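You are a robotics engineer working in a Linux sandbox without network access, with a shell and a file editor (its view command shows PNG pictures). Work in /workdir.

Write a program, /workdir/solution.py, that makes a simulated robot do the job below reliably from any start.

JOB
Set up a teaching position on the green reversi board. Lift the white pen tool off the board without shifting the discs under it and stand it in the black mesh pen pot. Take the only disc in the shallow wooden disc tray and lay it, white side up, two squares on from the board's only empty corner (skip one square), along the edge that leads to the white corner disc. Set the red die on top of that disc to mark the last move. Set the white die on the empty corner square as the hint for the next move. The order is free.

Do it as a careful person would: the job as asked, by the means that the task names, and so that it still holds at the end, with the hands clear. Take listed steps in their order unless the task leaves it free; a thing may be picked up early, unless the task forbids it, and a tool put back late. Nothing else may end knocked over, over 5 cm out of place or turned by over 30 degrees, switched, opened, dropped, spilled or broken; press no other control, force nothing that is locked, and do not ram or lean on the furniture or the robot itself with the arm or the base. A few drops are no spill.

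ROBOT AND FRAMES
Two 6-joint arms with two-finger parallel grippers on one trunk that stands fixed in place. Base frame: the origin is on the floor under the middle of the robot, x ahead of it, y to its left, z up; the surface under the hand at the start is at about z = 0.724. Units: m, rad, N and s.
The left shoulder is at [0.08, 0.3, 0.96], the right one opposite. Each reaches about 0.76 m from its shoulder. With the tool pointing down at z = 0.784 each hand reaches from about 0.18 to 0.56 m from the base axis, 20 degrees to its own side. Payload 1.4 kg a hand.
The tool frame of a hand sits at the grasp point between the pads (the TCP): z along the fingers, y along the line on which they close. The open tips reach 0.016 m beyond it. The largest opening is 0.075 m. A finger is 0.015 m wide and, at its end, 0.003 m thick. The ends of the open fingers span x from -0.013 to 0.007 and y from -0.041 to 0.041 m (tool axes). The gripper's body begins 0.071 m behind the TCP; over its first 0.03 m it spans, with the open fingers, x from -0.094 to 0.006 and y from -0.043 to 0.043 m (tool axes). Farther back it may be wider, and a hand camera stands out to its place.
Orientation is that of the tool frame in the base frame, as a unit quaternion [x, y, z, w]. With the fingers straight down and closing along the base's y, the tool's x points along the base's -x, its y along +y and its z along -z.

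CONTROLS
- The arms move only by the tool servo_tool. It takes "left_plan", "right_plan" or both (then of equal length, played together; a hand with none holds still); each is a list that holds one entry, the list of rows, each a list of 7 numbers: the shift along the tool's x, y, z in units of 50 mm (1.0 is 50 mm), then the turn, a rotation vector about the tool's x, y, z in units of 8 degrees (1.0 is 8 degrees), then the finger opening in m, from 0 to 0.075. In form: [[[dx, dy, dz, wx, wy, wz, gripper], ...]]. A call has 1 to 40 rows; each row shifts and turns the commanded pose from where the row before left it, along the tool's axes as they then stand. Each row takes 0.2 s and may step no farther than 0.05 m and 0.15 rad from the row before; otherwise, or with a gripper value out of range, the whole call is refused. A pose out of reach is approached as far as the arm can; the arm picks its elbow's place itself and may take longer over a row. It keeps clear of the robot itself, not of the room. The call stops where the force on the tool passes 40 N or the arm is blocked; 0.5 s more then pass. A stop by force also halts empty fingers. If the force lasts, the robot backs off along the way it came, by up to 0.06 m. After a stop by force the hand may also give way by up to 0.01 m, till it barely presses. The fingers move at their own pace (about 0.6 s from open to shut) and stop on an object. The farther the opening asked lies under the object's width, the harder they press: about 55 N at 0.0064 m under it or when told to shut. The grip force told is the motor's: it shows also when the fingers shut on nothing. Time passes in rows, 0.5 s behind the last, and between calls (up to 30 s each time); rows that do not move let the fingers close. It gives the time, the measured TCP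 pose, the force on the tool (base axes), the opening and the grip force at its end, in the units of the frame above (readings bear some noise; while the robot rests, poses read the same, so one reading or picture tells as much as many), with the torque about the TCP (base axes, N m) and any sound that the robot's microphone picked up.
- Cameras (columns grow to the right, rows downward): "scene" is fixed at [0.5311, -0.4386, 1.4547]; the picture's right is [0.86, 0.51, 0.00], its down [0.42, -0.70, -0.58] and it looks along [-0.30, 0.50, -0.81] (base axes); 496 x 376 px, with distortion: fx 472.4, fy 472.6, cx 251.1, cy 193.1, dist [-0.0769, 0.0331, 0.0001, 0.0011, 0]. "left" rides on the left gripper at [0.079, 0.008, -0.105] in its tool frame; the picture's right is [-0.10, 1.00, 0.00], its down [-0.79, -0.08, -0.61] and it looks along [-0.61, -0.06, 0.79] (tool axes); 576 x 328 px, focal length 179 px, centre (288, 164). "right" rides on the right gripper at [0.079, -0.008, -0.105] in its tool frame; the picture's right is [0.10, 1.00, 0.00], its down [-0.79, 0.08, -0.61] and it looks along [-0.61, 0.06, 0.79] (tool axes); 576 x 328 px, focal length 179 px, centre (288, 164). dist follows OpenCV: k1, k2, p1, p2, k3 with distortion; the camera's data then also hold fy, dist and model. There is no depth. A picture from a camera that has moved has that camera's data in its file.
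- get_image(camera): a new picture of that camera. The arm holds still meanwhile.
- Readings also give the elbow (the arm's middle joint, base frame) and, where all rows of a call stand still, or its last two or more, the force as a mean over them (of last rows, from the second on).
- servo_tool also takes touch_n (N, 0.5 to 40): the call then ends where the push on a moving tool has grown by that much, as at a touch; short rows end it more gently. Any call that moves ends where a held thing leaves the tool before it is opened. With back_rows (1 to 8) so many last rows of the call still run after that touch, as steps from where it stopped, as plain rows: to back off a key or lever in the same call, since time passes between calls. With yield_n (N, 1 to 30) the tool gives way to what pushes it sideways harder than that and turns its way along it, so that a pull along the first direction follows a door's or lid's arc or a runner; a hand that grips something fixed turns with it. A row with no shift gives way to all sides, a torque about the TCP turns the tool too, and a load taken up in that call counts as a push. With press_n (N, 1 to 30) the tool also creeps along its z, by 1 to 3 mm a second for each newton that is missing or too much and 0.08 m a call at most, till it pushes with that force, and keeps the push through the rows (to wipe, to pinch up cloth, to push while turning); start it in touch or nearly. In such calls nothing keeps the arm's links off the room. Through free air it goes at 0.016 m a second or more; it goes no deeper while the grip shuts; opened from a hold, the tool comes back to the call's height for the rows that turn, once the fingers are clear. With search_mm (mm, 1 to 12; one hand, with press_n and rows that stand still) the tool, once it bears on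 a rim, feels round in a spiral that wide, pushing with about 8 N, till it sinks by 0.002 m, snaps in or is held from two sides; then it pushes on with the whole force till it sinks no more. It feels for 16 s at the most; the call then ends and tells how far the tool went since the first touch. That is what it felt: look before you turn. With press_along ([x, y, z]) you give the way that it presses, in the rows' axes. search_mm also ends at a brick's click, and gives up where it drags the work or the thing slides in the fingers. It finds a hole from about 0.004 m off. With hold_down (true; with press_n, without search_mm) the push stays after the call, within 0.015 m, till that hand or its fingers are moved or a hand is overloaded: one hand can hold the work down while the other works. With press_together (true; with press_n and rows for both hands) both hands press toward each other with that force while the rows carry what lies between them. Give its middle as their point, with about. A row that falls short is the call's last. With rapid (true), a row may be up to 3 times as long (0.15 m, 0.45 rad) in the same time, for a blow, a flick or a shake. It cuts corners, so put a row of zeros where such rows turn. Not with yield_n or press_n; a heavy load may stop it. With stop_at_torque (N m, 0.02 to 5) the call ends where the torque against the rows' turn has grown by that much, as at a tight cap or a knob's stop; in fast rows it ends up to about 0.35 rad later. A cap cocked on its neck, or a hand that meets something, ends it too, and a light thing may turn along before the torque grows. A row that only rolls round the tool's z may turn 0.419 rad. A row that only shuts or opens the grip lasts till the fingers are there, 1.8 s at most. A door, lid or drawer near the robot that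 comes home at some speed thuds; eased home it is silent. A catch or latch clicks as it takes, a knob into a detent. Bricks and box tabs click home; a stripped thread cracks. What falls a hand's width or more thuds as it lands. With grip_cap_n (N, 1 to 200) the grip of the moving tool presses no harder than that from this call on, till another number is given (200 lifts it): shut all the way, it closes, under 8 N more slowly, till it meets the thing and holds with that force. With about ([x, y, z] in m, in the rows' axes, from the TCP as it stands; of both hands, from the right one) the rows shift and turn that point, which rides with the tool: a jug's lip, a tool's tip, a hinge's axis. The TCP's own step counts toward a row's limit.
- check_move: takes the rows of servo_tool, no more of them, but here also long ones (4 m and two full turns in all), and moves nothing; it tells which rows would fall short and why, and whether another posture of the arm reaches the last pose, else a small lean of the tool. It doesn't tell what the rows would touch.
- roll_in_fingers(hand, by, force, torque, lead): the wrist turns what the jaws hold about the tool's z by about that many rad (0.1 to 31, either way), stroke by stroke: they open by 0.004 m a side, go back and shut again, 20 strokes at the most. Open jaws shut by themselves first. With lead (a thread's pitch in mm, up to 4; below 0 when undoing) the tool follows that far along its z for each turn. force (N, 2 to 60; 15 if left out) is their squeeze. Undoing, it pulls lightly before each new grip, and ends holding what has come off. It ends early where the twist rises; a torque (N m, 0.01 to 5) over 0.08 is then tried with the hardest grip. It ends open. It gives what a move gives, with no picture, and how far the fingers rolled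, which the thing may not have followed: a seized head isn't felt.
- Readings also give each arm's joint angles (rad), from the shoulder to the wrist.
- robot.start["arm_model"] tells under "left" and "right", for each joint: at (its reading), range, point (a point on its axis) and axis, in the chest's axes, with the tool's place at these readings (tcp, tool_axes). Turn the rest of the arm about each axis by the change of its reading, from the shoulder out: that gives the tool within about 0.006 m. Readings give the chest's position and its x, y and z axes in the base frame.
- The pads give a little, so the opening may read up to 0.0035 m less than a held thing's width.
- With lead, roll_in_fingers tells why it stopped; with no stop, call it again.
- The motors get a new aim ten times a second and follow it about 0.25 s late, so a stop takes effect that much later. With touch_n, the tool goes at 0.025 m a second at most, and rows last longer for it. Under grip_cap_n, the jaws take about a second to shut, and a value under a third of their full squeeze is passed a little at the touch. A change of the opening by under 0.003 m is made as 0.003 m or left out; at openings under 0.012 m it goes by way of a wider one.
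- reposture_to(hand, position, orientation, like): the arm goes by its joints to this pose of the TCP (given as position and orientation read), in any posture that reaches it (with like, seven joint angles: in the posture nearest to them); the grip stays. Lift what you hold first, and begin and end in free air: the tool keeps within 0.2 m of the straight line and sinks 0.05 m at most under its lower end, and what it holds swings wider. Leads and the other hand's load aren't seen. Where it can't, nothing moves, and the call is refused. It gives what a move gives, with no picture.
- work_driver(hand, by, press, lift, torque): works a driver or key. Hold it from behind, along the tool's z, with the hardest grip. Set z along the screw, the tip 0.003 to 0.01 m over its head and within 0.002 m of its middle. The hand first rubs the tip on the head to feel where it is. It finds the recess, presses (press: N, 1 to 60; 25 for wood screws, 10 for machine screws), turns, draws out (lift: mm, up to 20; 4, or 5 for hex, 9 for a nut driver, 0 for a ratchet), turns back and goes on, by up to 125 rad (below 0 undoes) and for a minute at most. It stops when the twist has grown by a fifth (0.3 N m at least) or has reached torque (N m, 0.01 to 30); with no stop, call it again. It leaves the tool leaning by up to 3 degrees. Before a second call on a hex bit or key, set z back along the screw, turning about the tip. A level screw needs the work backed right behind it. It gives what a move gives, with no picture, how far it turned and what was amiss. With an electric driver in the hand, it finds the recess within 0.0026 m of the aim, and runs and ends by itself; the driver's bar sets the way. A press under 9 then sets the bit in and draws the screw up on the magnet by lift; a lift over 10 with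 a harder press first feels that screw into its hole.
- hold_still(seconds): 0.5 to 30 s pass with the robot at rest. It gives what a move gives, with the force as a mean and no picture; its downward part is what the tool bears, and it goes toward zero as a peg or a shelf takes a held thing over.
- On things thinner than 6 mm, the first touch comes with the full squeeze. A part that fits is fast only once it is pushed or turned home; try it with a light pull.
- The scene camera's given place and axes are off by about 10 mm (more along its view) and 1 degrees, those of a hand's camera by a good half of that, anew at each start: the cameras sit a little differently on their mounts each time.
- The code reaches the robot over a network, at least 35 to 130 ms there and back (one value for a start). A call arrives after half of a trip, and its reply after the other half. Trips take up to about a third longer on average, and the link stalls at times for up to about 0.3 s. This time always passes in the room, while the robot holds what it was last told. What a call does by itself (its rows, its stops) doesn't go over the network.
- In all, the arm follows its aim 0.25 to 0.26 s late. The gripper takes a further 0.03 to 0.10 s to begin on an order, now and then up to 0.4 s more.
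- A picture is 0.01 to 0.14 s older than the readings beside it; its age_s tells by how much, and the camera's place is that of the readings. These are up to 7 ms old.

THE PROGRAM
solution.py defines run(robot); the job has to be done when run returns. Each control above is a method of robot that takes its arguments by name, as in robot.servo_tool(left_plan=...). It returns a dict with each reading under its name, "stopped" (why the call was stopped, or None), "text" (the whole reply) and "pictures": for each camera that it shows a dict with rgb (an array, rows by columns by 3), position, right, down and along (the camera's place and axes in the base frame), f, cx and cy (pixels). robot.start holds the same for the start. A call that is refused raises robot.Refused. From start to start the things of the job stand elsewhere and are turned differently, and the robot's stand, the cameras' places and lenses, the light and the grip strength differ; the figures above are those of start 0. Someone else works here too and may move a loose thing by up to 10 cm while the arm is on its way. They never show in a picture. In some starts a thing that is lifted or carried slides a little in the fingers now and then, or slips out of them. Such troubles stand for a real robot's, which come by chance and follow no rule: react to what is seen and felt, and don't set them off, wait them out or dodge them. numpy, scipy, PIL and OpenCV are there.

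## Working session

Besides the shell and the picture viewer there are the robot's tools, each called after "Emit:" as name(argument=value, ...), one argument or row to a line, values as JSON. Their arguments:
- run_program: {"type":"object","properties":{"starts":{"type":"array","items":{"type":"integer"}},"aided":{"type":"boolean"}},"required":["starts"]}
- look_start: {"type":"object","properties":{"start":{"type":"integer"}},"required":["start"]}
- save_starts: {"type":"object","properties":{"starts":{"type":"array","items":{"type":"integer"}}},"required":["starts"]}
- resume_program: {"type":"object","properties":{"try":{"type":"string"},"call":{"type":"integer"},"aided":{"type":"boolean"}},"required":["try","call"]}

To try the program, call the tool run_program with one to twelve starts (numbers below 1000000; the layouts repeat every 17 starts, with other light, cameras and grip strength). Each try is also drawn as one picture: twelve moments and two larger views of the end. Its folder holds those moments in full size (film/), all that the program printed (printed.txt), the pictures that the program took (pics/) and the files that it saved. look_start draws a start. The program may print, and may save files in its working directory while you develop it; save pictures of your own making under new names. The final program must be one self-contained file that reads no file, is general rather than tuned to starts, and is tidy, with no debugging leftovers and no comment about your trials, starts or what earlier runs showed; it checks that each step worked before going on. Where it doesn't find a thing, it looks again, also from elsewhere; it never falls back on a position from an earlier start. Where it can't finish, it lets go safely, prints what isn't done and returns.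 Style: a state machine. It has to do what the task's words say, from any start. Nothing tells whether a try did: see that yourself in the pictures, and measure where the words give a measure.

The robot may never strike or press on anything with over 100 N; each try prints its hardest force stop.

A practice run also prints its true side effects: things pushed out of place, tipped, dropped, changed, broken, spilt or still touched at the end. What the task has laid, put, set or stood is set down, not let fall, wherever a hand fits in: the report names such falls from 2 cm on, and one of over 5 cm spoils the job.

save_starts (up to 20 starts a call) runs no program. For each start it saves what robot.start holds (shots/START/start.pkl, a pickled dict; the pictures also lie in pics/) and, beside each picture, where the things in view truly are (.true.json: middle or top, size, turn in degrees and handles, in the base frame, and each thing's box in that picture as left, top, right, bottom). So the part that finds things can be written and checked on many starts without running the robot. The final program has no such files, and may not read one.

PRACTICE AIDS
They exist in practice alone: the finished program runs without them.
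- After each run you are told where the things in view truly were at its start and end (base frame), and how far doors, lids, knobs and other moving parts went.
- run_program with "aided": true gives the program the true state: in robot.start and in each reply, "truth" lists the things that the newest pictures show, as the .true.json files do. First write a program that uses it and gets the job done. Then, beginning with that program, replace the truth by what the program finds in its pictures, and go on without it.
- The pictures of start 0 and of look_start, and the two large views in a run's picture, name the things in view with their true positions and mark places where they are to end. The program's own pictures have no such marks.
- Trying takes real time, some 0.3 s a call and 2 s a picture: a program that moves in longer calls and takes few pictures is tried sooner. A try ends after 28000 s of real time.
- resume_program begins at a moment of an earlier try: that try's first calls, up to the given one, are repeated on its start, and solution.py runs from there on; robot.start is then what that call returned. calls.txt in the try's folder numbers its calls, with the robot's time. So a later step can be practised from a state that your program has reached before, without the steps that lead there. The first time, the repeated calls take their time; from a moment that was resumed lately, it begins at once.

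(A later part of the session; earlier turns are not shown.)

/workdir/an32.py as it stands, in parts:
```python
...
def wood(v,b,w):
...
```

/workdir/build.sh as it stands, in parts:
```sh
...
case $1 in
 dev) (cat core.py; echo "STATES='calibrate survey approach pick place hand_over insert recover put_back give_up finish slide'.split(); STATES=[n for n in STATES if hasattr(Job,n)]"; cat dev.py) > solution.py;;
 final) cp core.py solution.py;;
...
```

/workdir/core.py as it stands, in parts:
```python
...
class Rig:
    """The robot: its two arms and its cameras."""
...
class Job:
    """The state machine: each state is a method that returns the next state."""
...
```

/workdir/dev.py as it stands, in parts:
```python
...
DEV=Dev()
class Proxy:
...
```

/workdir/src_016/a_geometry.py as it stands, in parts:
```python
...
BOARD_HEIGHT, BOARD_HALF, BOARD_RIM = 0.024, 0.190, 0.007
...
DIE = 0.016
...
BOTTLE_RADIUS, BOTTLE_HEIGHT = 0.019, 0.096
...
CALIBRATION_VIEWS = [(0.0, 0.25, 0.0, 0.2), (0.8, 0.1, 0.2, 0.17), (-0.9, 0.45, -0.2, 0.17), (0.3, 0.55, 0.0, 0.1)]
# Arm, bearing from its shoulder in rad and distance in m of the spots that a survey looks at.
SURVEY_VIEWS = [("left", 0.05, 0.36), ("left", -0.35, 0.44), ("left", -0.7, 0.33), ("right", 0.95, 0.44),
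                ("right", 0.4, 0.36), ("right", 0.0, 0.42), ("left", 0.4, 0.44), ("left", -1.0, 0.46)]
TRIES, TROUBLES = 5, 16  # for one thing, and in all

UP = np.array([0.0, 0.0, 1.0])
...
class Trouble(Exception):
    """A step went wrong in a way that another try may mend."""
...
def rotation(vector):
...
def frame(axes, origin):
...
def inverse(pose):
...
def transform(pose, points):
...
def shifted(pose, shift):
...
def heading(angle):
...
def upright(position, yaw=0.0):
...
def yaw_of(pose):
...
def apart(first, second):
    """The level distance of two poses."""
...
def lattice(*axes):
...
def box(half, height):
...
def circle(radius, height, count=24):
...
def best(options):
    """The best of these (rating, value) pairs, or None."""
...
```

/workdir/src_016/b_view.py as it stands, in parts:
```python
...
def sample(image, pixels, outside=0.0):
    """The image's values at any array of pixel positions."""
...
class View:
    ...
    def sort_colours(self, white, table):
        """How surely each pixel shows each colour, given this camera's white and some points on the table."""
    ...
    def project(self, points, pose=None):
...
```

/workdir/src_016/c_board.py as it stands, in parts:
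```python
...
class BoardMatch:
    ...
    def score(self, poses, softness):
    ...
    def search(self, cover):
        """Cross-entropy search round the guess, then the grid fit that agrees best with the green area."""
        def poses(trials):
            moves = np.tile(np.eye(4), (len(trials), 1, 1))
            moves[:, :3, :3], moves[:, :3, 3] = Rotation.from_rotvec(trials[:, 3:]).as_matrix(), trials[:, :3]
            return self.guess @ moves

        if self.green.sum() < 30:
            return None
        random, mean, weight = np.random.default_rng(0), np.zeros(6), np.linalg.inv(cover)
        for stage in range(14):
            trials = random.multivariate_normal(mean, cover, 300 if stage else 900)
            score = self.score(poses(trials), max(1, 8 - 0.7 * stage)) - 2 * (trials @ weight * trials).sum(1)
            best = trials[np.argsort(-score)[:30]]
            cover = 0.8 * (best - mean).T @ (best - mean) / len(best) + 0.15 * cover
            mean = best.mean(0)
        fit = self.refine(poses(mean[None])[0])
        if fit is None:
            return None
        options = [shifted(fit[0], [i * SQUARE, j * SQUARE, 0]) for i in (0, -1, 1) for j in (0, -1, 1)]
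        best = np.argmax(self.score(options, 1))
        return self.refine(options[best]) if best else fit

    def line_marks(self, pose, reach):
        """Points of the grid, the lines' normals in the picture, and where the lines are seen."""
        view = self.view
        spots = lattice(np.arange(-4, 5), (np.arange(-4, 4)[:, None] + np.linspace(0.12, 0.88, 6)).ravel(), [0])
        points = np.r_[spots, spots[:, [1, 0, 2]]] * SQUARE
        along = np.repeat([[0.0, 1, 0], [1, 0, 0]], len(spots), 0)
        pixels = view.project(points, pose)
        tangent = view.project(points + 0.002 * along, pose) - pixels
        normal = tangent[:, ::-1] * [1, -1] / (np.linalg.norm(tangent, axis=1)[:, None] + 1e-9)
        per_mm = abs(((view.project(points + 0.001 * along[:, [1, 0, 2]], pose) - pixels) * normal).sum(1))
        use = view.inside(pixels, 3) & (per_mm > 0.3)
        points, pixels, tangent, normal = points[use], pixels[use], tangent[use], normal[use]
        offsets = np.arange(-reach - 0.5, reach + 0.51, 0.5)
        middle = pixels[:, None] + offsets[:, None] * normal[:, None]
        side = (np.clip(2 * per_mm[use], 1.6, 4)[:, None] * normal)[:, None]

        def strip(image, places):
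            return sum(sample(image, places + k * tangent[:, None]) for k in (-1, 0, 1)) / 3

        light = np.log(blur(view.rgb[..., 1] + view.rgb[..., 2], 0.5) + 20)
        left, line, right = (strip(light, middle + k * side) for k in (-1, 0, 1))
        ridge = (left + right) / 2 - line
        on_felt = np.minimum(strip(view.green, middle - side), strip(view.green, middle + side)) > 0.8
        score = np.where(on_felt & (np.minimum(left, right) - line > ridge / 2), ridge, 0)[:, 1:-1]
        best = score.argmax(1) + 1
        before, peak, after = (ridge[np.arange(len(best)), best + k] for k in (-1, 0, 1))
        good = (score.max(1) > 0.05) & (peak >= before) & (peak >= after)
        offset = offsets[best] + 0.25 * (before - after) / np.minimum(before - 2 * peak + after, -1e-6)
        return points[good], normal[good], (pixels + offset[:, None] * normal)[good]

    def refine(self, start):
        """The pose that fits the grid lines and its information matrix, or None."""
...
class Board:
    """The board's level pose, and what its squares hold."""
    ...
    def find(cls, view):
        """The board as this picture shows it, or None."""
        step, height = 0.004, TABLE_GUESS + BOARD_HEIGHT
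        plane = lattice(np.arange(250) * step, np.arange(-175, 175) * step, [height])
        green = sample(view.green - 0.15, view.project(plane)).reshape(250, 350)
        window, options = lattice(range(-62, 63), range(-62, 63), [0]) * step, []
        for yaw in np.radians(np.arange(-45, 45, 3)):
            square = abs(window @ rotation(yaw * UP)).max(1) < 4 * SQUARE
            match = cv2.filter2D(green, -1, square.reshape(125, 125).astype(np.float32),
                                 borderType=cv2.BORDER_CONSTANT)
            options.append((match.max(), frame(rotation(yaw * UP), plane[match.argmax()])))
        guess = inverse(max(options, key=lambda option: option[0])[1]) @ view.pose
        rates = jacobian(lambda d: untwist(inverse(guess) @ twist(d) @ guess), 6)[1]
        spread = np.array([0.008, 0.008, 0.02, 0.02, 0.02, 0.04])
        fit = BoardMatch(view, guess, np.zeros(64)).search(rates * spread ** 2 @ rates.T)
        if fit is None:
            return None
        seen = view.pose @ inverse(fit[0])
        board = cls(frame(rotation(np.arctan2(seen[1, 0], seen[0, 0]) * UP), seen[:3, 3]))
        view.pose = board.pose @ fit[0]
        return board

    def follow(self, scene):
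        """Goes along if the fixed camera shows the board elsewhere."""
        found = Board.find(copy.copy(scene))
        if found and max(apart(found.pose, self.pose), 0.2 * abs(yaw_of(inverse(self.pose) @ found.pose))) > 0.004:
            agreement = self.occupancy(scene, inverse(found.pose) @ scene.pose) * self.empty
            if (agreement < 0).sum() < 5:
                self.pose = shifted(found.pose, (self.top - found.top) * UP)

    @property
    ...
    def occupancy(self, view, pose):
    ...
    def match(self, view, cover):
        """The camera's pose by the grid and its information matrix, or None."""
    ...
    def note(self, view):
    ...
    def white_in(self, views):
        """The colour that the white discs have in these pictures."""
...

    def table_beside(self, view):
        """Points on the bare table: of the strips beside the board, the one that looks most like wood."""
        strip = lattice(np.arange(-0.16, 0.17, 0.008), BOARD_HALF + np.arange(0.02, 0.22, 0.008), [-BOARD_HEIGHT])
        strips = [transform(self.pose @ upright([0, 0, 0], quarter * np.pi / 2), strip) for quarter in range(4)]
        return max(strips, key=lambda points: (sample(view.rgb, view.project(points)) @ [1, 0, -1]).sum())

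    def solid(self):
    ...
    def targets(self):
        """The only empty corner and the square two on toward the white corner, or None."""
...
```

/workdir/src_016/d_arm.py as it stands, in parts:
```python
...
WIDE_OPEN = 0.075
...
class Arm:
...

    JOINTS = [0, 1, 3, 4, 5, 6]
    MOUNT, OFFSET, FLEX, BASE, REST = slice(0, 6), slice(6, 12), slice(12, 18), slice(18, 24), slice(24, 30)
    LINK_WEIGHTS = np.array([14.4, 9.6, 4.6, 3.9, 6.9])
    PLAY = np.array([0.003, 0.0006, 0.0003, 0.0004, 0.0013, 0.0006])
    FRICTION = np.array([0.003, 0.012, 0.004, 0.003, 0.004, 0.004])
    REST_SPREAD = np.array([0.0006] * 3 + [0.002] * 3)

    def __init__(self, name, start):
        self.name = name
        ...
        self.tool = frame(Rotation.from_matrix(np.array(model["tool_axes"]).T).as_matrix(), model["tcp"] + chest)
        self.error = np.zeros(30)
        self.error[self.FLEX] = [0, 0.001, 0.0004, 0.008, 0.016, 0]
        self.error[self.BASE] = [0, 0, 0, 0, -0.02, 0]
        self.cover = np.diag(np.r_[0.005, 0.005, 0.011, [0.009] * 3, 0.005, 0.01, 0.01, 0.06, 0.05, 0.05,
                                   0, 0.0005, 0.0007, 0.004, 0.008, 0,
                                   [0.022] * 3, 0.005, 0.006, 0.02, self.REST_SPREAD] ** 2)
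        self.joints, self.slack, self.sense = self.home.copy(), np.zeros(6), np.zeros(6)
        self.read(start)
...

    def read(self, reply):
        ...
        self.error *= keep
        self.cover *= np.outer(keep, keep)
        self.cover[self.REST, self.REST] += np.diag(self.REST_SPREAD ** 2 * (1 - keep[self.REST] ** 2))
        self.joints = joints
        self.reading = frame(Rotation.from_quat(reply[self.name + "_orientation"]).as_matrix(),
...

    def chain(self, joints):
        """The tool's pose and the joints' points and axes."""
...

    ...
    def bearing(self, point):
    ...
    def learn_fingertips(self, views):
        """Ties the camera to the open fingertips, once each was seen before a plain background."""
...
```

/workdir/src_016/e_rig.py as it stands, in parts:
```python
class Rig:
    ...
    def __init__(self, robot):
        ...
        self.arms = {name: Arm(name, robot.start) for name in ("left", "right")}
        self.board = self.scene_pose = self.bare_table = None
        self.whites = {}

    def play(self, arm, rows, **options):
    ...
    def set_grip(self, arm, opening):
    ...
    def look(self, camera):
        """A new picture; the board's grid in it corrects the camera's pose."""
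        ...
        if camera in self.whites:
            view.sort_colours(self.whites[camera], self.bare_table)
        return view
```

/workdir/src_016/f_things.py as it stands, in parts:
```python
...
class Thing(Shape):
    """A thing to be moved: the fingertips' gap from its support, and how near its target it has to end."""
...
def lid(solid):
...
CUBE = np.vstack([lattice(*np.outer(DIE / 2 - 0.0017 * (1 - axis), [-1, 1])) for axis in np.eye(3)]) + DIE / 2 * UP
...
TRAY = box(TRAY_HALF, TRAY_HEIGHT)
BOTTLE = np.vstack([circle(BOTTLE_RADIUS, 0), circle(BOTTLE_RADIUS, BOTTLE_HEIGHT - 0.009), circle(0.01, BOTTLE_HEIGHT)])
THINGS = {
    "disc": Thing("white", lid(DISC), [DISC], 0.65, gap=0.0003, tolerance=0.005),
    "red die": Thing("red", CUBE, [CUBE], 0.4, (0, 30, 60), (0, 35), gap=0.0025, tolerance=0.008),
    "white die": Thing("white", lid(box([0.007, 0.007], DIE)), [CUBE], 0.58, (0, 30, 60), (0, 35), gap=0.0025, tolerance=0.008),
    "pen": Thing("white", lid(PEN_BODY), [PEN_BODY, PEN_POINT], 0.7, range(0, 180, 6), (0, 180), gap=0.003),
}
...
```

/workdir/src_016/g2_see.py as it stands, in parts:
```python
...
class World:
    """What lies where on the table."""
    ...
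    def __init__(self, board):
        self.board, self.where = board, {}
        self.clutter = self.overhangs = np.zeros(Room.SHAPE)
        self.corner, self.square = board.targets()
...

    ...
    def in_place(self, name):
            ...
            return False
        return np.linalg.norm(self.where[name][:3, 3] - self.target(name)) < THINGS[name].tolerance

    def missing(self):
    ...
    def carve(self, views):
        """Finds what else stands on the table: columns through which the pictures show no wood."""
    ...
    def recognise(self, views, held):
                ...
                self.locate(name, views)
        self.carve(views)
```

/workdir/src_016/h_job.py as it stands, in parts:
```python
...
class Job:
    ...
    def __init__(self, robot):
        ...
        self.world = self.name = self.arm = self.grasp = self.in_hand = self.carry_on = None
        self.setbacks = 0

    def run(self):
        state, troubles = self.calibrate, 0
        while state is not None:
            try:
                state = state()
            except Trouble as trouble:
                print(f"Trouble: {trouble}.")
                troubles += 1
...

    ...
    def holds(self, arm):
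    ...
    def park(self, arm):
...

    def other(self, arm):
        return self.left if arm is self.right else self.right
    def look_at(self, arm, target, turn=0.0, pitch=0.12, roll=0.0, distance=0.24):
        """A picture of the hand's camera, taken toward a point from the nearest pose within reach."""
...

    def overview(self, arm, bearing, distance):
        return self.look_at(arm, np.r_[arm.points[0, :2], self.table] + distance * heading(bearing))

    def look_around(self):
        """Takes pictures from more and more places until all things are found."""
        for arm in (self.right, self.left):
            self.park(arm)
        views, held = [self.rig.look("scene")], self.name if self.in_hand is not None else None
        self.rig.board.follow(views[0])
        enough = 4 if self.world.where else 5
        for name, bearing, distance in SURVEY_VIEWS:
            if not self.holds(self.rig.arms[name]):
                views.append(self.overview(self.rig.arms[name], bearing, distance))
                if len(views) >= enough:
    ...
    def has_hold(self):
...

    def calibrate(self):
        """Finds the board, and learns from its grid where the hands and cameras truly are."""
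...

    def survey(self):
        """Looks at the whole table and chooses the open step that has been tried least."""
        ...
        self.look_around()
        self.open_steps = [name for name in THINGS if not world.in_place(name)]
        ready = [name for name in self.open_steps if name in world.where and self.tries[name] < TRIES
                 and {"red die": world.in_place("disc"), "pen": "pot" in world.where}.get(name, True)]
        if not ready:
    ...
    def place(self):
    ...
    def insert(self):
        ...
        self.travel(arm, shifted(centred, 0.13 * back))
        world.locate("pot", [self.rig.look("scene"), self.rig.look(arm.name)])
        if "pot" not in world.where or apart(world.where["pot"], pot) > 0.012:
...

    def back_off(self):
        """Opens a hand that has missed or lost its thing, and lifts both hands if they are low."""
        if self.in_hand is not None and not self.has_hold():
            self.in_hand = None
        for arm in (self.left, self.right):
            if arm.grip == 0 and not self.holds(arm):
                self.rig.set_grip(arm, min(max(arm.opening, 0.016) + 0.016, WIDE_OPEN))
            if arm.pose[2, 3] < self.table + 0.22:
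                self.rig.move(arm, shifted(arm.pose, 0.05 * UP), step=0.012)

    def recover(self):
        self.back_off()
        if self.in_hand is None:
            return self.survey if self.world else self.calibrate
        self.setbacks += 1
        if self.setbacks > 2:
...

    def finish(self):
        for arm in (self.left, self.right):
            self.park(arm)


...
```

```bash
cd /workdir; cat > patch1.py <<'E'
import re
def sub(f,a,b):
    s=open('src/'+f).read(); assert s.count(a)==1,(f,a,s.count(a)); open('src/'+f,'w').write(s.replace(a,b))
# ---- board
sub('c_board.py','''    def follow(self, scene):
        """Goes along if the fixed camera shows the board elsewhere."""
        found = Board.find(copy.copy(scene))
        if found and max(apart(found.pose, self.pose), 0.2 * abs(yaw_of(inverse(self.pose) @ found.pose))) > 0.004:
            agreement = self.occupancy(scene, inverse(found.pose) @ scene.pose) * self.empty
            if (agreement < 0).sum() < 5:
                self.pose = shifted(found.pose, (self.top - found.top) * UP)
''','''    def viewpoint(self, view):
        """The camera's pose in the board's frame by a search of the whole picture, or None."""
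        view = copy.copy(view)
        found = Board.find(view)
        pose = found and inverse(found.pose) @ view.pose
        return pose if found and (self.occupancy(view, pose) * self.empty < 0).sum() < 5 else None

    def follow(self, scene):
        """Goes along if the fixed camera shows the board elsewhere."""
        viewpoint = self.viewpoint(scene)
        seen = self.pose if viewpoint is None else scene.pose @ inverse(viewpoint)
        if max(apart(seen, self.pose), 0.2 * abs(yaw_of(inverse(self.pose) @ seen))) > 0.004:
            self.pose = upright([*seen[:2, 3], self.top], yaw_of(seen))
''')
sub('c_board.py','''        guess = inverse(max(options, key=lambda option: option[0])[1]) @ view.pose''','''        guess = inverse(best(options)[1]) @ view.pose''')
sub('c_board.py','''            options.append((match.max(), frame(rotation(yaw * UP), plane[match.argmax()])))''','''            options.append((match.max(), upright(plane[match.argmax()], yaw)))''')
sub('c_board.py','''        board = cls(frame(rotation(np.arctan2(seen[1, 0], seen[0, 0]) * UP), seen[:3, 3]))''','''        board = cls(upright(seen[:3, 3], yaw_of(seen)))''')
sub('c_board.py','''            best = trials[np.argsort(-score)[:30]]
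            cover = 0.8 * (best - mean).T @ (best - mean) / len(best) + 0.15 * cover
            mean = best.mean(0)''','''            elite = trials[np.argsort(-score)[:30]]
            cover = 0.8 * (elite - mean).T @ (elite - mean) / len(elite) + 0.15 * cover
            mean = elite.mean(0)''')
sub('c_board.py','''        best = np.argmax(self.score(options, 1))
        return self.refine(options[best]) if best else fit''','''        choice = np.argmax(self.score(options, 1))
        return self.refine(options[choice]) if choice else fit''')
sub('c_board.py','''        best = score.argmax(1) + 1
        before, peak, after = (ridge[np.arange(len(best)), best + k] for k in (-1, 0, 1))
        good = (score.max(1) > 0.05) & (peak >= before) & (peak >= after)
        offset = offsets[best] +''','''        crest = score.argmax(1) + 1
        before, peak, after = (ridge[np.arange(len(crest)), crest + k] for k in (-1, 0, 1))
        good = (score.max(1) > 0.05) & (peak >= before) & (peak >= after)
        offset = offsets[crest] +''')
sub('c_board.py','''    def table_beside(self, view):
        """Points on the bare table: of the strips beside the board, the one that looks most like wood."""
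        strip = lattice(np.arange(-0.16, 0.17, 0.008), BOARD_HALF + np.arange(0.02, 0.22, 0.008), [-BOARD_HEIGHT])
        strips = [transform(self.pose @ upright([0, 0, 0], quarter * np.pi / 2), strip) for quarter in range(4)]
        return max(strips, key=lambda points: (sample(view.rgb, view.project(points)) @ [1, 0, -1]).sum())
''','''    def table_beside(self, view):
        """Points on the bare table: of the strips beside the board, the one that looks most like wood."""
        strip = lattice(np.arange(-0.16, 0.17, 0.008), BOARD_HALF + np.arange(0.02, 0.22, 0.008), [-BOARD_HEIGHT])
        strips = [transform(self.pose @ upright([0, 0, 0], quarter * np.pi / 2), strip) for quarter in range(4)]
        return max(strips, key=lambda points: (sample(view.rgb, view.project(points)) @ [1, 0, -1]).sum())
''')
# ---- arm
sub('d_arm.py','''        self.error = np.zeros(30)
        self.error[self.FLEX] = [0, 0.001, 0.0004, 0.008, 0.016, 0]
        self.error[self.BASE] = [0, 0, 0, 0, -0.02, 0]
        self.cover = np.diag(np.r_[0.005, 0.005, 0.011, [0.009] * 3, 0.005, 0.01, 0.01, 0.06, 0.05, 0.05,
                                   0, 0.0005, 0.0007, 0.004, 0.008, 0,
                                   [0.022] * 3, 0.005, 0.006, 0.02, self.REST_SPREAD] ** 2)
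''','''        self.error, self.cover = self.ERROR.copy(), np.diag(self.SPREAD ** 2)
''')
sub('d_arm.py','''    MOUNT, OFFSET, FLEX, BASE, REST = slice(0, 6), slice(6, 12), slice(12, 18), slice(18, 24), slice(24, 30)
''','''    # The filter's state: the camera's mount, the joints' offsets and give, the shoulder's pose, and all else.
    MOUNT, OFFSET, FLEX, BASE, REST = slice(0, 6), slice(6, 12), slice(12, 18), slice(18, 24), slice(24, 30)
    ERROR = np.r_[[0] * 12, [0, 0.001, 0.0004, 0.008, 0.016, 0], [0, 0, 0, 0, -0.02, 0], [0] * 6]
    SPREAD = np.ravel([[0.005, 0.005, 0.011, 0.009, 0.009, 0.009], [0.005, 0.01, 0.01, 0.06, 0.05, 0.05],
                       [0, 0.0005, 0.0007, 0.004, 0.008, 0], [0.022, 0.022, 0.022, 0.005, 0.006, 0.02],
                       [0.0006, 0.0006, 0.0006, 0.002, 0.002, 0.002]])
''')
sub('d_arm.py','''    REST_SPREAD = np.array([0.0006] * 3 + [0.002] * 3)
''','')
sub('d_arm.py','''        self.cover *= np.outer(keep, keep)
        self.cover[self.REST, self.REST] += np.diag(self.REST_SPREAD ** 2 * (1 - keep[self.REST] ** 2))
''','''        self.cover = self.cover * np.outer(keep, keep) + np.diag(self.SPREAD ** 2 * (1 - keep ** 2))
''')
sub('d_arm.py','''    def chain(self, joints):''','''    def forget(self):
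        self.error, self.cover = self.ERROR.copy(), np.diag(self.SPREAD ** 2)

    def chain(self, joints):''')
sub('d_arm.py','''        self.error, self.cover = self.ERROR.copy(), np.diag(self.SPREAD ** 2)
        self.joints, self.slack''','''        self.forget()
        self.joints, self.slack''')
# ---- rig
sub('e_rig.py','''        self.board = self.scene_pose = self.bare_table = None
        self.whites = {}
''','''        self.forget()

    def forget(self):
        """Drops all that was learnt from pictures."""
        self.board = self.scene_pose = self.bare_table = None
        self.whites = {}
        for arm in self.arms.values():
            arm.forget()
''')
sub('e_rig.py','''            view.sort_colours(self.whites[camera], self.bare_table)
        return view
''','''            view.sort_colours(self.whites[camera], self.bare_table)
        return view

    def scene_views(self):
        """A picture of the fixed camera, if that is tied to the board."""
        return [] if self.scene_pose is None else [self.look("scene")]
''')
# ---- world
sub('g2_see.py','''        self.board, self.where = board, {}
''','''        self.board, self.where, self.placed = board, {}, set()
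''')
sub('g2_see.py','''        return np.linalg.norm(self.where[name][:3, 3] - self.target(name)) < THINGS[name].tolerance
''','''        tolerance = THINGS[name].tolerance + 0.002 * (name in self.placed)
        return np.linalg.norm(self.where[name][:3, 3] - self.target(name)) < tolerance
''')
sub('g2_see.py','''        self.carve(views)
''','''        self.placed = {name for name in THINGS if self.in_place(name)}
        self.carve(views)
''')
# ---- job
sub('h_job.py','''        self.setbacks = 0

    def run(self):''','''        self.setbacks, self.outlooks = 0, itertools.cycle(BOARD_VIEWS)

    def run(self):''')
sub('h_job.py','''            except Trouble as trouble:
''','''            except (Trouble, LookupError, TypeError, ValueError, cv2.error) as trouble:
''')
sub('h_job.py','''        for arm in (self.right, self.left):
            self.park(arm)
        views, held = [self.rig.look("scene")], self.name if self.in_hand is not None else None
        self.rig.board.follow(views[0])
''','''        self.park_both()
        views, held = self.rig.scene_views(), self.name if self.in_hand is not None else None
        for scene in views:
            self.rig.board.follow(scene)
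''')
sub('h_job.py','''    def other(self, arm):''','''    def park_both(self):
        for arm in sorted((self.right, self.left), key=self.holds):
            self.park(arm)

    def other(self, arm):''')
s=open('src/h_job.py').read()
a=s.index('    def calibrate(self):'); b=s.index('    def survey(self):')
s=s[:a]+'''    def find_board(self):
        """Begins afresh, each time with a look from another place."""
        rig, outlook = self.rig, next(self.outlooks)
        rig.forget()
        self.park_both()
        scene = rig.look("scene")
        view = self.overview(*outlook) if outlook else scene
        rig.board = Board.find(view)
        if rig.board is None:
            raise Trouble("the board isn't in view")
        rig.board.note(view)
        rig.bare_table = rig.board.table_beside(view)
        return functools.partial(self.calibrate, scene)

    def calibrate(self, scene):
        """Learns from the board's grid where the hands and cameras truly are."""
        rig, board = self.rig, self.rig.board
        for arm in (self.right, self.left):
            middle, side = board.pose[:3, 3], np.sign(arm.points[0, 1])
            target = middle - 0.12 * heading(arm.bearing(middle))
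            views = [self.look_at(arm, target, side * turn, pitch, roll, distance)
                     for turn, pitch, roll, distance in CALIBRATION_VIEWS]
            fitted = [view for view in views if view.fitted]
            for view in fitted:
                board.note(view)
            bearings = [0.9, 0.5, 0.0, 0.7, 1.1, 0.25]
            while len(fitted) < 3 or not arm.learn_fingertips(views):
                if len(fitted) < 3 or not bearings:
                    raise Trouble(f"the {arm.name} hand's camera can't be calibrated")
                views.append(self.overview(arm.name, side * bearings.pop(0), 0.42))
            rig.whites[arm.name] = board.white_in(fitted)
        if board.targets() is None:
            raise Trouble("the board's corners aren't clear")
        viewpoint = board.viewpoint(scene)
        if viewpoint is not None:
            rig.scene_pose = scene.pose = board.pose @ viewpoint
            rig.whites["scene"] = board.white_in([scene])
        self.world = World(board)
        return self.survey

'''+s[b:]
open('src/h_job.py','w').write(s)
sub('h_job.py','state, troubles = self.calibrate, 0','state, troubles = self.find_board, 0')
sub('h_job.py','return self.survey if self.world else self.calibrate','return self.survey if self.world else self.find_board')
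sub('h_job.py','''    def overview(self, arm, bearing, distance):
        return''','''    def overview(self, name, bearing, distance):
        arm = self.rig.arms[name]
        return''')
sub('h_job.py','views.append(self.overview(self.rig.arms[name], bearing, distance))','views.append(self.overview(name, bearing, distance))')
sub('h_job.py','''[self.rig.look("scene"), self.rig.look(arm.name)]''','''self.rig.scene_views() + [self.rig.look(arm.name)]''')
sub('h_job.py','''        self.open_steps = [name for name in THINGS if not world.in_place(name)]
        ready = [name for name in self.open_steps if name in world.where and self.tries[name] < TRIES
                 and {"red die": world.in_place("disc"), "pen": "pot" in world.where}.get(name, True)]''','''        self.open_steps = [name for name in THINGS if name not in world.placed]
        ready = [name for name in self.open_steps if name in world.where and self.tries[name] < TRIES
                 and {"red die": "disc" in world.placed, "pen": "pot" in world.where}.get(name, True)]''')
s=open('src/h_job.py').read()
a=s.index('    def back_off(self):'); b=s.index('    def recover(self):')
s=s[:a]+'''    def back_off(self):
        """Opens a hand that has missed or lost its thing, and draws empty hands back from the work."""
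        if self.in_hand is not None and not self.has_hold():
            self.in_hand = None
        for arm in (self.left, self.right):
            if self.holds(arm):
                continue
            if arm.grip == 0:
                self.rig.set_grip(arm, min(max(arm.opening, 0.016) + 0.016, WIDE_OPEN))
            back = UP if arm.pose[2, 2] < -0.5 else -arm.pose[:3, 2]
            path = arm.path([shifted(arm.pose, 0.05 * back)], 0.012)
            if path and arm.pose[2, 3] < self.table + 0.25:
                self.rig.follow(arm, path)

'''+s[b:]
open('src/h_job.py','w').write(s)
sub('h_job.py','''    def finish(self):
        for arm in (self.left, self.right):
            self.park(arm)
''','''    def finish(self):
        self.park_both()
''')
sub('a_geometry.py','''TRIES, TROUBLES''','''BOARD_VIEWS = [None, ("left", -0.6, 0.42), ("right", 0.4, 0.42), ("left", -1.0, 0.46)]  # None: the fixed camera
TRIES, TROUBLES''')
sub('a_geometry.py','''# Arm, bearing from its shoulder in rad and distance in m of the spots that a survey looks at.''','''# Arm, bearing from its shoulder in rad and distance in m of the spots that are looked at.''')
sub('f_things.py','''BOTTLE = np.vstack([circle(BOTTLE_RADIUS, 0), circle(BOTTLE_RADIUS, BOTTLE_HEIGHT - 0.009), circle(0.01, BOTTLE_HEIGHT)])
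''','''BOTTLE = np.vstack([circle(BOTTLE_RADIUS, z) for z in (0, BOTTLE_HEIGHT - 0.009)] + [circle(0.01, BOTTLE_HEIGHT)])
DIE_TOP = lid(box([0.007, 0.007], DIE))
''')
sub('f_things.py','''Thing("white", lid(box([0.007, 0.007], DIE)), [CUBE]''','''Thing("white", DIE_TOP, [CUBE]''')
E
python3 patch1.py && sed -i "s/STATES='calibrate/STATES='find_board calibrate/" build.sh && ./build.sh dev && awk 'length>120{print FILENAME": "FNR}' src/*.py
```

```text
(no output)
```

```bash
cd /workdir; cat > faults.py <<'E'
# ================= fault injection (development only) =================
import collections
COUNT=collections.Counter()
if 'noscene' in FAULT:
    _gi=Proxy.get_image
    def gi(s,**k):
        r=_gi(s,**k)
        if k['camera']=='scene':
            p=r['pictures']['scene']; p['rgb']=np.full_like(np.asarray(p['rgb']),90)
        return r
    Proxy.get_image=gi
def failing(n,times,key=lambda s:s.name,when=lambda s:True):
    f=getattr(Job,n)
    def g(self,*a):
        if when(self) and COUNT[n,key(self)]<times:
            COUNT[n,key(self)]+=1; raise Trouble('injected in %s'%n)
        return f(self,*a)
    setattr(Job,n,g)
if 'putback' in FAULT:
    _sd=Job.set_down
    def sd(self,goal):
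        if DEV.state=='place' and self.name!='white die' and COUNT['sd',self.name]<3:
            COUNT['sd',self.name]+=1; raise Trouble('injected before set_down')
        return _sd(self,goal)
    Job.set_down=sd
    _sg=Rig.set_grip
    def sg(self,arm,opening):
        if DEV.state=='hand_over' and opening==0 and COUNT['ho']<3:
            COUNT['ho']+=1; raise Trouble('injected before taking')
        return _sg(self,arm,opening)
    Rig.set_grip=sg
if 'insert' in FAULT:
    _lw=Job.lower
    def lw(self,goal,heights,*a):
        if DEV.state=='insert' and heights[0]==0.065 and COUNT['in']<3:
            COUNT['in']+=1; raise Trouble('injected in the mouth')
        return _lw(self,goal,heights,*a)
    Job.lower=lw
E
cat > build.sh <<'E'
#!/bin/bash
cd /workdir
cat src/*.py > core.py
case $1 in
 dev) (cat core.py; echo "STATES='find_board calibrate survey approach pick place hand_over insert recover put_back give_up finish slide'.split(); FAULT='$2'"; cat dev.py faults.py) > solution.py;;
 final) cp core.py solution.py;;
esac
python3 -m py_compile solution.py
E
./build.sh dev noscene
```

```text
(no output)
```

Emit:
run_program(
  starts=[130,131,132],
  aided=true,
)

```text
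start 130: the program ran to its end; ended at 368 s after 180 calls; force stops 0; side effects: none; picture: runs/018_start130/film.png
truly, at the start (base frame, m): pen tool middle [0.369, -0.211, 0.76], turned -90.0 degrees; pen pot top [0.43, 0.29, 0.728], turned -90.0 degrees; reversi disc middle [0.34, 0.15, 0.733], turned -90.0 degrees; board square a six top [0.407, -0.043, 0.748], turned -90.0 degrees; dice middle [0.46, 0.186, 0.732], turned 8.0 degrees; dice middle [0.492, 0.029, 0.732], turned -72.0 degrees; board square a eight top [0.323, -0.043, 0.748], turned -90.0 degrees; reversi disc middle [0.363, -0.127, 0.751], turned -70.0 degrees; reversi disc middle [0.407, -0.126, 0.751], turned 142.0 degrees; reversi disc middle [0.365, -0.083, 0.751], turned 179.0 degrees; reversi disc middle [0.364, -0.17, 0.751], turned 41.0 degrees; reversi disc middle [0.322, -0.129, 0.751], turned 78.0 degrees; reversi disc middle [0.411, -0.168, 0.751], turned -144.0 degrees; reversi disc middle [0.321, -0.168, 0.751], turned -171.0 degrees; reversi disc middle [0.45, -0.127, 0.751], turned -6.0 degrees; reversi disc middle [0.452, -0.085, 0.751], turned -80.0 degrees
truly, at the end (base frame, m): pen tool middle [0.438, 0.303, 0.787], turned 157.0 degrees; pen pot top [0.43, 0.29, 0.728], turned -90.0 degrees; reversi disc middle [0.407, -0.044, 0.751], turned -154.0 degrees; board square a six top [0.407, -0.043, 0.748], turned -90.0 degrees; dice middle [0.406, -0.043, 0.762], turned -42.0 degrees; dice middle [0.324, -0.042, 0.756], turned -49.0 degrees; board square a eight top [0.323, -0.043, 0.748], turned -90.0 degrees; reversi disc middle [0.325, -0.339, 0.751], turned 88.0 degrees; reversi disc middle [0.366, -0.34, 0.751], turned -77.0 degrees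; reversi disc middle [0.323, -0.294, 0.751], turned 51.0 degrees; reversi disc middle [0.365, -0.297, 0.751], turned 14.0 degrees; reversi disc middle [0.321, -0.253, 0.751], turned -23.0 degrees; reversi disc middle [0.41, -0.337, 0.751], turned -114.0 degrees; reversi disc middle [0.407, -0.295, 0.751], turned -97.0 degrees; reversi disc middle [0.367, -0.251, 0.751], turned -134.0 degrees; pencil middle [0.445, 0.281, 0.801], turned -100.0 degrees
Trouble: the board isn't in view.
The position is set up.

start 131: the program ran to its end; ended at 510 s after 252 calls; force stops 0; side effects: pen pot tipped; pen pot was pushed out of place; pot pencil was pushed out of place; picture: runs/018_start131/film.png
truly, at the start (base frame, m): pen tool middle [0.469, -0.211, 0.76], turned -90.0 degrees; pen pot top [0.53, 0.29, 0.728], turned -90.0 degrees; reversi disc middle [0.44, 0.15, 0.733], turned -90.0 degrees; board square a six top [0.507, -0.043, 0.748], turned -90.0 degrees; dice middle [0.578, 0.157, 0.732], turned -69.0 degrees; dice middle [0.527, 0.032, 0.732], turned -105.0 degrees; board square a eight top [0.423, -0.043, 0.748], turned -90.0 degrees; reversi disc middle [0.425, -0.339, 0.751], turned 88.0 degrees; reversi disc middle [0.423, -0.294, 0.751], turned 51.0 degrees; reversi disc middle [0.466, -0.34, 0.751], turned -77.0 degrees; disc tray middle [0.44, 0.15, 0.733], turned -90.0 degrees; reversi disc middle [0.421, -0.253, 0.751], turned -23.0 degrees; reversi disc middle [0.465, -0.297, 0.751], turned 14.0 degrees; reversi disc middle [0.51, -0.337, 0.751], turned -114.0 degrees; reversi disc middle [0.467, -0.251, 0.751], turned -134.0 degrees; pencil middle [0.547, 0.29, 0.801], turned -90.0 degrees
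truly, at the end (base frame, m): pen tool middle [0.471, 0.534, 0.731], turned 90.0 degrees; pen pot top [0.593, 0.317, 0.764], turned -132.0 degrees; reversi disc middle [0.508, -0.043, 0.751], turned -77.0 degrees; board square a six top [0.507, -0.043, 0.748], turned -90.0 degrees; dice middle [0.509, -0.045, 0.762], turned -127.0 degrees; dice middle [0.424, -0.042, 0.756], turned 165.0 degrees; board square a eight top [0.423, -0.043, 0.748], turned -90.0 degrees; reversi disc middle [0.425, -0.339, 0.751], turned 88.0 degrees; reversi disc middle [0.423, -0.294, 0.751], turned 51.0 degrees; reversi disc middle [0.466, -0.34, 0.751], turned -77.0 degrees; reversi disc middle [0.421, -0.253, 0.751], turned -23.0 degrees; reversi disc middle [0.465, -0.297, 0.751], turned 14.0 degrees; reversi disc middle [0.424, -0.21, 0.751], turned -60.0 degrees; reversi disc middle [0.51, -0.337, 0.751], turned -114.0 degrees; reversi disc middle [0.467, -0.251, 0.751], turned -134.0 degrees; reversi disc middle [0.507, -0.295, 0.751], turned -97.0 degrees
truly, parts that move: tablet power key slides from 0 (shut) to 1 (open) mm: -0 at the start, -0 to -0 on the way, -0 at the end
Trouble: the board isn't in view.
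Trouble: the pot isn't where it was.
Trouble: the left arm can't reach.
Trouble: the left arm can't reach.
Trouble: something is in the left hand's way.
Trouble: the pen is out of reach.
Trouble: the pen is out of reach.
Trouble: the pen is out of reach.
Trouble: the pen is out of reach.
Not done: pen.

start 132: the program ran to its end; ended at 570 s after 262 calls; force stops 0; side effects: none; picture: runs/018_start132/film.png
truly, at the start (base frame, m): pen tool middle [0.469, -0.261, 0.76], turned -90.0 degrees; pen pot top [0.53, 0.24, 0.728], turned -90.0 degrees; reversi disc middle [0.44, 0.1, 0.733], turned -90.0 degrees; board square a six top [0.507, -0.093, 0.748], turned -90.0 degrees; dice middle [0.572, 0.087, 0.732], turned 50.0 degrees; dice middle [0.522, 0.156, 0.732], turned -110.0 degrees; board square a eight top [0.423, -0.093, 0.748], turned -90.0 degrees; disc tray middle [0.44, 0.1, 0.733], turned -90.0 degrees; reversi disc middle [0.425, -0.389, 0.751], turned 88.0 degrees; reversi disc middle [0.423, -0.344, 0.751], turned 51.0 degrees; pencil middle [0.547, 0.24, 0.801], turned -90.0 degrees; reversi disc middle [0.466, -0.39, 0.751], turned -77.0 degrees; reversi disc middle [0.421, -0.303, 0.751], turned -23.0 degrees; pen pot middle [0.53, 0.24, 0.773], turned -90.0 degrees; reversi disc middle [0.465, -0.347, 0.751], turned 14.0 degrees; reversi disc middle [0.424, -0.26, 0.751], turned -60.0 degrees
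truly, at the end (base frame, m): pen pot top [0.53, 0.24, 0.728], turned -90.0 degrees; reversi disc middle [0.509, -0.093, 0.751], turned -24.0 degrees; board square a six top [0.507, -0.093, 0.748], turned -90.0 degrees; dice middle [0.507, -0.092, 0.762], turned 48.0 degrees; dice middle [0.424, -0.095, 0.756], turned -138.0 degrees; board square a eight top [0.423, -0.093, 0.748], turned -90.0 degrees; reversi disc middle [0.425, -0.389, 0.751], turned 88.0 degrees; reversi disc middle [0.423, -0.344, 0.751], turned 51.0 degrees; reversi disc middle [0.421, -0.303, 0.751], turned -23.0 degrees; reversi disc middle [0.466, -0.39, 0.751], turned -77.0 degrees; reversi disc middle [0.424, -0.26, 0.751], turned -60.0 degrees; reversi disc middle [0.465, -0.347, 0.751], turned 14.0 degrees; reversi disc middle [0.467, -0.301, 0.751], turned -134.0 degrees; reversi disc middle [0.421, -0.218, 0.751], turned -171.0 degrees; reversi disc middle [0.465, -0.259, 0.751], turned 115.0 degrees; reversi disc middle [0.51, -0.387, 0.751], turned -114.0 degrees
Trouble: the board isn't in view.
Trouble: the white die isn't where it was.
Trouble: something is in the left hand's way.
Trouble: something is in the left hand's way.
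Trouble: something is in the left hand's way.
Trouble: something is in the left hand's way.
Trouble: something is in the left hand's way.
Not done: pen.
```

```bash
cd /workdir; awk '/== hand_over/{p=1} p' runs/018_start131/trace.txt | cut -c1-230 | head -90
```

```text
== hand_over pen cpu 23 call 177
   [178] t347 right 26 rows to [342.9  46.5 836.6] err [ 1.2 -2.  -1. ] F [ 0.1 -0.3  2. ] open 12.0
   [179] t348 right 1 rows to [339.7  49.7 837.8] err [-0.2 -0.2 -0.4] F [1.  0.4 1.3] open 12.0
   [181] t353 left 12 rows to [353.4 108.  955.1] err [-3.9  0.8 -1. ] F [-4.4  1.2 -1.5] open 42.3
   [182] t355 left 3 rows to [355.7  95.9 935.6] err [ 2.7 -0.6  2.4] F [0.2 1.1 2.3] open 42.3
   [183] t356 left 3 rows to [349.9  88.8 913.2] err [-0.2 -0.8 -1. ] F [0.1 1.1 1.4] open 42.3
   [184] t357 left 1 rows to [349.   86.6 904.2] err [-0.  -0.1 -0.6] F [-0.1 -0.2  1.1] open 42.3
   [185] t358 left 1 rows to [348.5  85.2 899.4] err [ 0.2  0.2 -0.8] F [1.3 1.1 0.4] open 42.3
   [188] t364 right 5 rows to [319.3  -0.9 858.5] err [2.  1.1 4.2] F [ 2.5  2.  -2.8] open 41.9
   [189] t371 right 29 rows to [ 260.9 -384.7  963.7] err [-1.7  0.7 -4.3] F [-2.2  2.1 -2.5] open 41.9
== insert pen cpu 24 call 189
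   [190] t374 left 11 rows to [476.8 308.9 963.6] err [ 1.1 -0.7  1.2] F [-4.8 -0.2 -1.9] open 10.6
   [191] look left fit True true in tool [16.1 -0.2 57.9] tilt 89 held [18.1 -0.  54.4]
   [191] fit pot q 0.60 moved [5.7 0.1 0. ]
   [191] fit pot q 0.37 moved [ -6.3 -10.    0. ]
   [191] fit pot q 0.32 moved [-7.6  0.8  0. ]
   [191] fit pot q 0.20 moved [15.   7.3  0. ]
Trouble: the pot isn't where it was.
== recover pen cpu 25 call 191
Trouble: the left arm can't reach.
== recover pen cpu 25 call 191
Trouble: the left arm can't reach.
== recover pen cpu 25 call 191
== put_back pen cpu 25 call 191
   [192] t381 left 16 rows to [434.3 403.2 810.8] err [0.3 1.2 2. ] F [ 2.2 -1.2 -1.4] open 10.6
   [194] t384 left 3 rows to [447.6 400.8 809.8] err [14.1  1.5 22.9] F [-4.7  1.9  9.7] open 10.6
Trouble: something is in the left hand's way.
== recover pen cpu 27 call 194
== put_back pen cpu 27 call 194
   [195] t389 left 9 rows to [446.1 491.1 808.9] err [-2.7  1.4 -0.2] F [-0.8  0.4  0.8] open 10.6
   [196] t390 left 3 rows to [447.5 490.7 786.5] err [-0.3 -1.3 -0.4] F [-1.1 -0.3  2.4] open 10.6
   [197] t392 left 1 rows to [446.5 491.5 775.6] err [-1.2 -0.5 -1.1] F [-1.8 -0.8  1.3] open 10.6
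   [198] t393 left 1 rows to [448.2 492.3 772.1] err [0.6 0.3 0.2] F [-1.3  0.1  0.7] open 10.6
   [199] t394 left 1 rows to [447.8 492.3 769.1] err [ 0.6 -0.2  1. ] F [-0.1 -0.8  2.4] open 10.6
   [201] t397 left 5 rows to [449.9 492.3 806.6] err [ 2.1 -0.3 -1.6] F [ 1.4 -0.3 -2.9] open 23.7
== survey pen cpu 30 call 201
   [202] t402 left 21 rows to [262.6 386.8 972.1] err [-0.1  1.6  3.7] F [ 1.  -1.1 -2. ] open 23.7
   [203] t405 left 8 rows to [388.  317.  946.6] err [-2.2 -1.3 -1.6] F [-4.8  0.5 -1.4] open 23.7
   [204] look left fit True
   [205] t407 left 7 rows to [418.6 169.6 948. ] err [ 0.5  0.2 -0.2] F [-5.   1.5 -1.3] open 23.7
   [206] look left fit True
   [207] t410 left 7 rows to [293.1 105.  949.4] err [ 2.6 -1.   1.2] F [ 2.5 -2.5  0.9] open 23.7
   [208] look left fit False
   [209] t413 left 11 rows to [263.  385.4 966.5] err [-0.   1.6 -1.5] F [-3.3 -0.5 -1.8] open 23.7
   [210] t418 right 17 rows to [301.7  32.  950.5] err [ 0.4 -0.5  2.3] F [-4.2 -4.9 -1.3] open 41.9
   [211] look right fit True
   [211] recognise 4 tray e[-1.2  1.7  0. ] pot e[ 165.6 -201.8   17. ] bottle [640.  187.3 708.1] red die e[1.4 0.  0.3] pen e[ 4.5 -3.4 31.5] disc e[ 0.3 -0.5  0. ] white die e[ 1.5 -0.8  0. ] end 0.00 off [1.4, 2.6, 2.5]
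== approach pen cpu 32 call 211
Trouble: the pen is out of reach.
== recover pen cpu 32 call 211
== survey pen cpu 32 call 211
   [212] t424 right 17 rows to [ 260.8 -383.1  965.4] err [-2.4  1.1 -2.4] F [-1.5  1.4 -2.3] open 41.9
   [213] t427 left 8 rows to [387.3 319.8 948.4] err [-3.1  1.3 -0. ] F [-3.6 -0.2 -1.8] open 23.7
   [214] look left fit True
   [215] t429 left 7 rows to [418.6 169.4 946.7] err [ 0.5  0.2 -1.2] F [-5.1  1.3 -1.6] open 23.7
   [216] look left fit True
   [217] t432 left 7 rows to [293.9 103.9 950.7] err [ 3.3 -2.   2.6] F [ 3.4 -2.   0.7] open 23.7
   [218] look left fit False
   [219] t435 left 12 rows to [260.9 385.3 966.9] err [-2.1  1.5 -1.1] F [-1.7 -1.  -0.8] open 23.7
   [220] t440 right 17 rows to [301.4  33.1 951.7] err [0.1 0.5 3.1] F [-2.8 -4.2 -1.7] open 41.9
   [221] look right fit True
   [221] recognise 4 tray e[-1.2  1.5  0. ] pot e[ 165.  -202.6   17. ] bottle [640.  186.8 708.1] red die e[1.4 0.  0.3] pen e[ 4.4 -2.8 31.4] disc e[-0.  -0.6  0. ] white die e[ 1.5 -0.7  0. ] end 0.00 off [1.1, 2.8, 2.5]
== approach pen cpu 34 call 221
Trouble: the pen is out of reach.
== recover pen cpu 34 call 221
== survey pen cpu 34 call 221
   [222] t446 right 17 rows to [ 262.  -384.4  964.1] err [-1.2 -0.4 -3.8] F [-2.5  1.4 -1.9] open 41.9
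   [223] t448 left 8 rows to [390.1 318.6 949.8] err [-0.2 -0.1  1.4] F [-5.4  1.  -1.2] open 23.7
   [224] look left fit True
   [225] t451 left 7 rows to [418.4 169.1 946.2] err [ 0.4 -0.3 -2. ] F [-5.6  1.3 -1.1] open 23.7
   [226] look left fit True
   [227] t453 left 7 rows to [291.5 106.8 950.9] err [0.8 1.  2.9] F [ 1.7 -1.   0.3] open 23.7
   [228] look left fit False
   [229] t457 left 11 rows to [262.9 385.1 966.4] err [-0.1  1.2 -1.6] F [-2.8 -1.1 -1.6] open 23.7
   [230] t461 right 17 rows to [300.4  32.4 950.5] err [-1.1 -0.2  2.4] F [-3.7 -4.1 -2.6] open 41.9
   [231] look right fit True
   [231] recognise 4 tray e[-1.1  1.4  0. ] pot e[ 165.1 -202.5   17. ] bottle [640.  187.3 708.1] red die e[1.3 0.  0.3] pen e[ 4.4 -2.8 31.4] disc e[ 0.  -0.5  0. ] white die e[ 1.5 -0.6 -0. ] end 0.00 off [1.1, 2.7, 2.5]
== approach pen cpu 36 call 231
Trouble: the pen is out of reach.
== recover pen cpu 36 call 231
== survey pen cpu 36 call 231
   [232] t467 right 17 rows to [ 262.8 -383.   965.3] err [-0.5  1.  -2.7] F [-2.8  1.9 -2.4] open 41.9
   [233] t470 left 8 rows to [389.  317.5 948.7] err [-1.3 -1.1  0.3] F [-4.3  0.1 -2. ] open 23.7
   [234] look left fit True
   [235] t472 left 7 rows to [419.5 170.4 947.4] err [ 1.4  0.8 -0.9] F [-5.8  2.5 -2.7] open 23.7
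   [236] look left fit True
   [237] t475 left 7 rows to [291.4 105.9 949.8] err [1.1 0.1 1.7] F [ 3.9 -3.   0.3] open 23.7
   [238] look left fit False
   [239] t478 left 11 rows to [262.  385.8 967. ] err [-0.9  2.  -1. ] F [-2.8 -1.8 -2.2] open 23.7
   [240] t483 right 17 rows to [301.3  34.4 948.6] err [-0.1  1.8  0.5] F [-3.1 -4.7 -3. ] open 41.9
```

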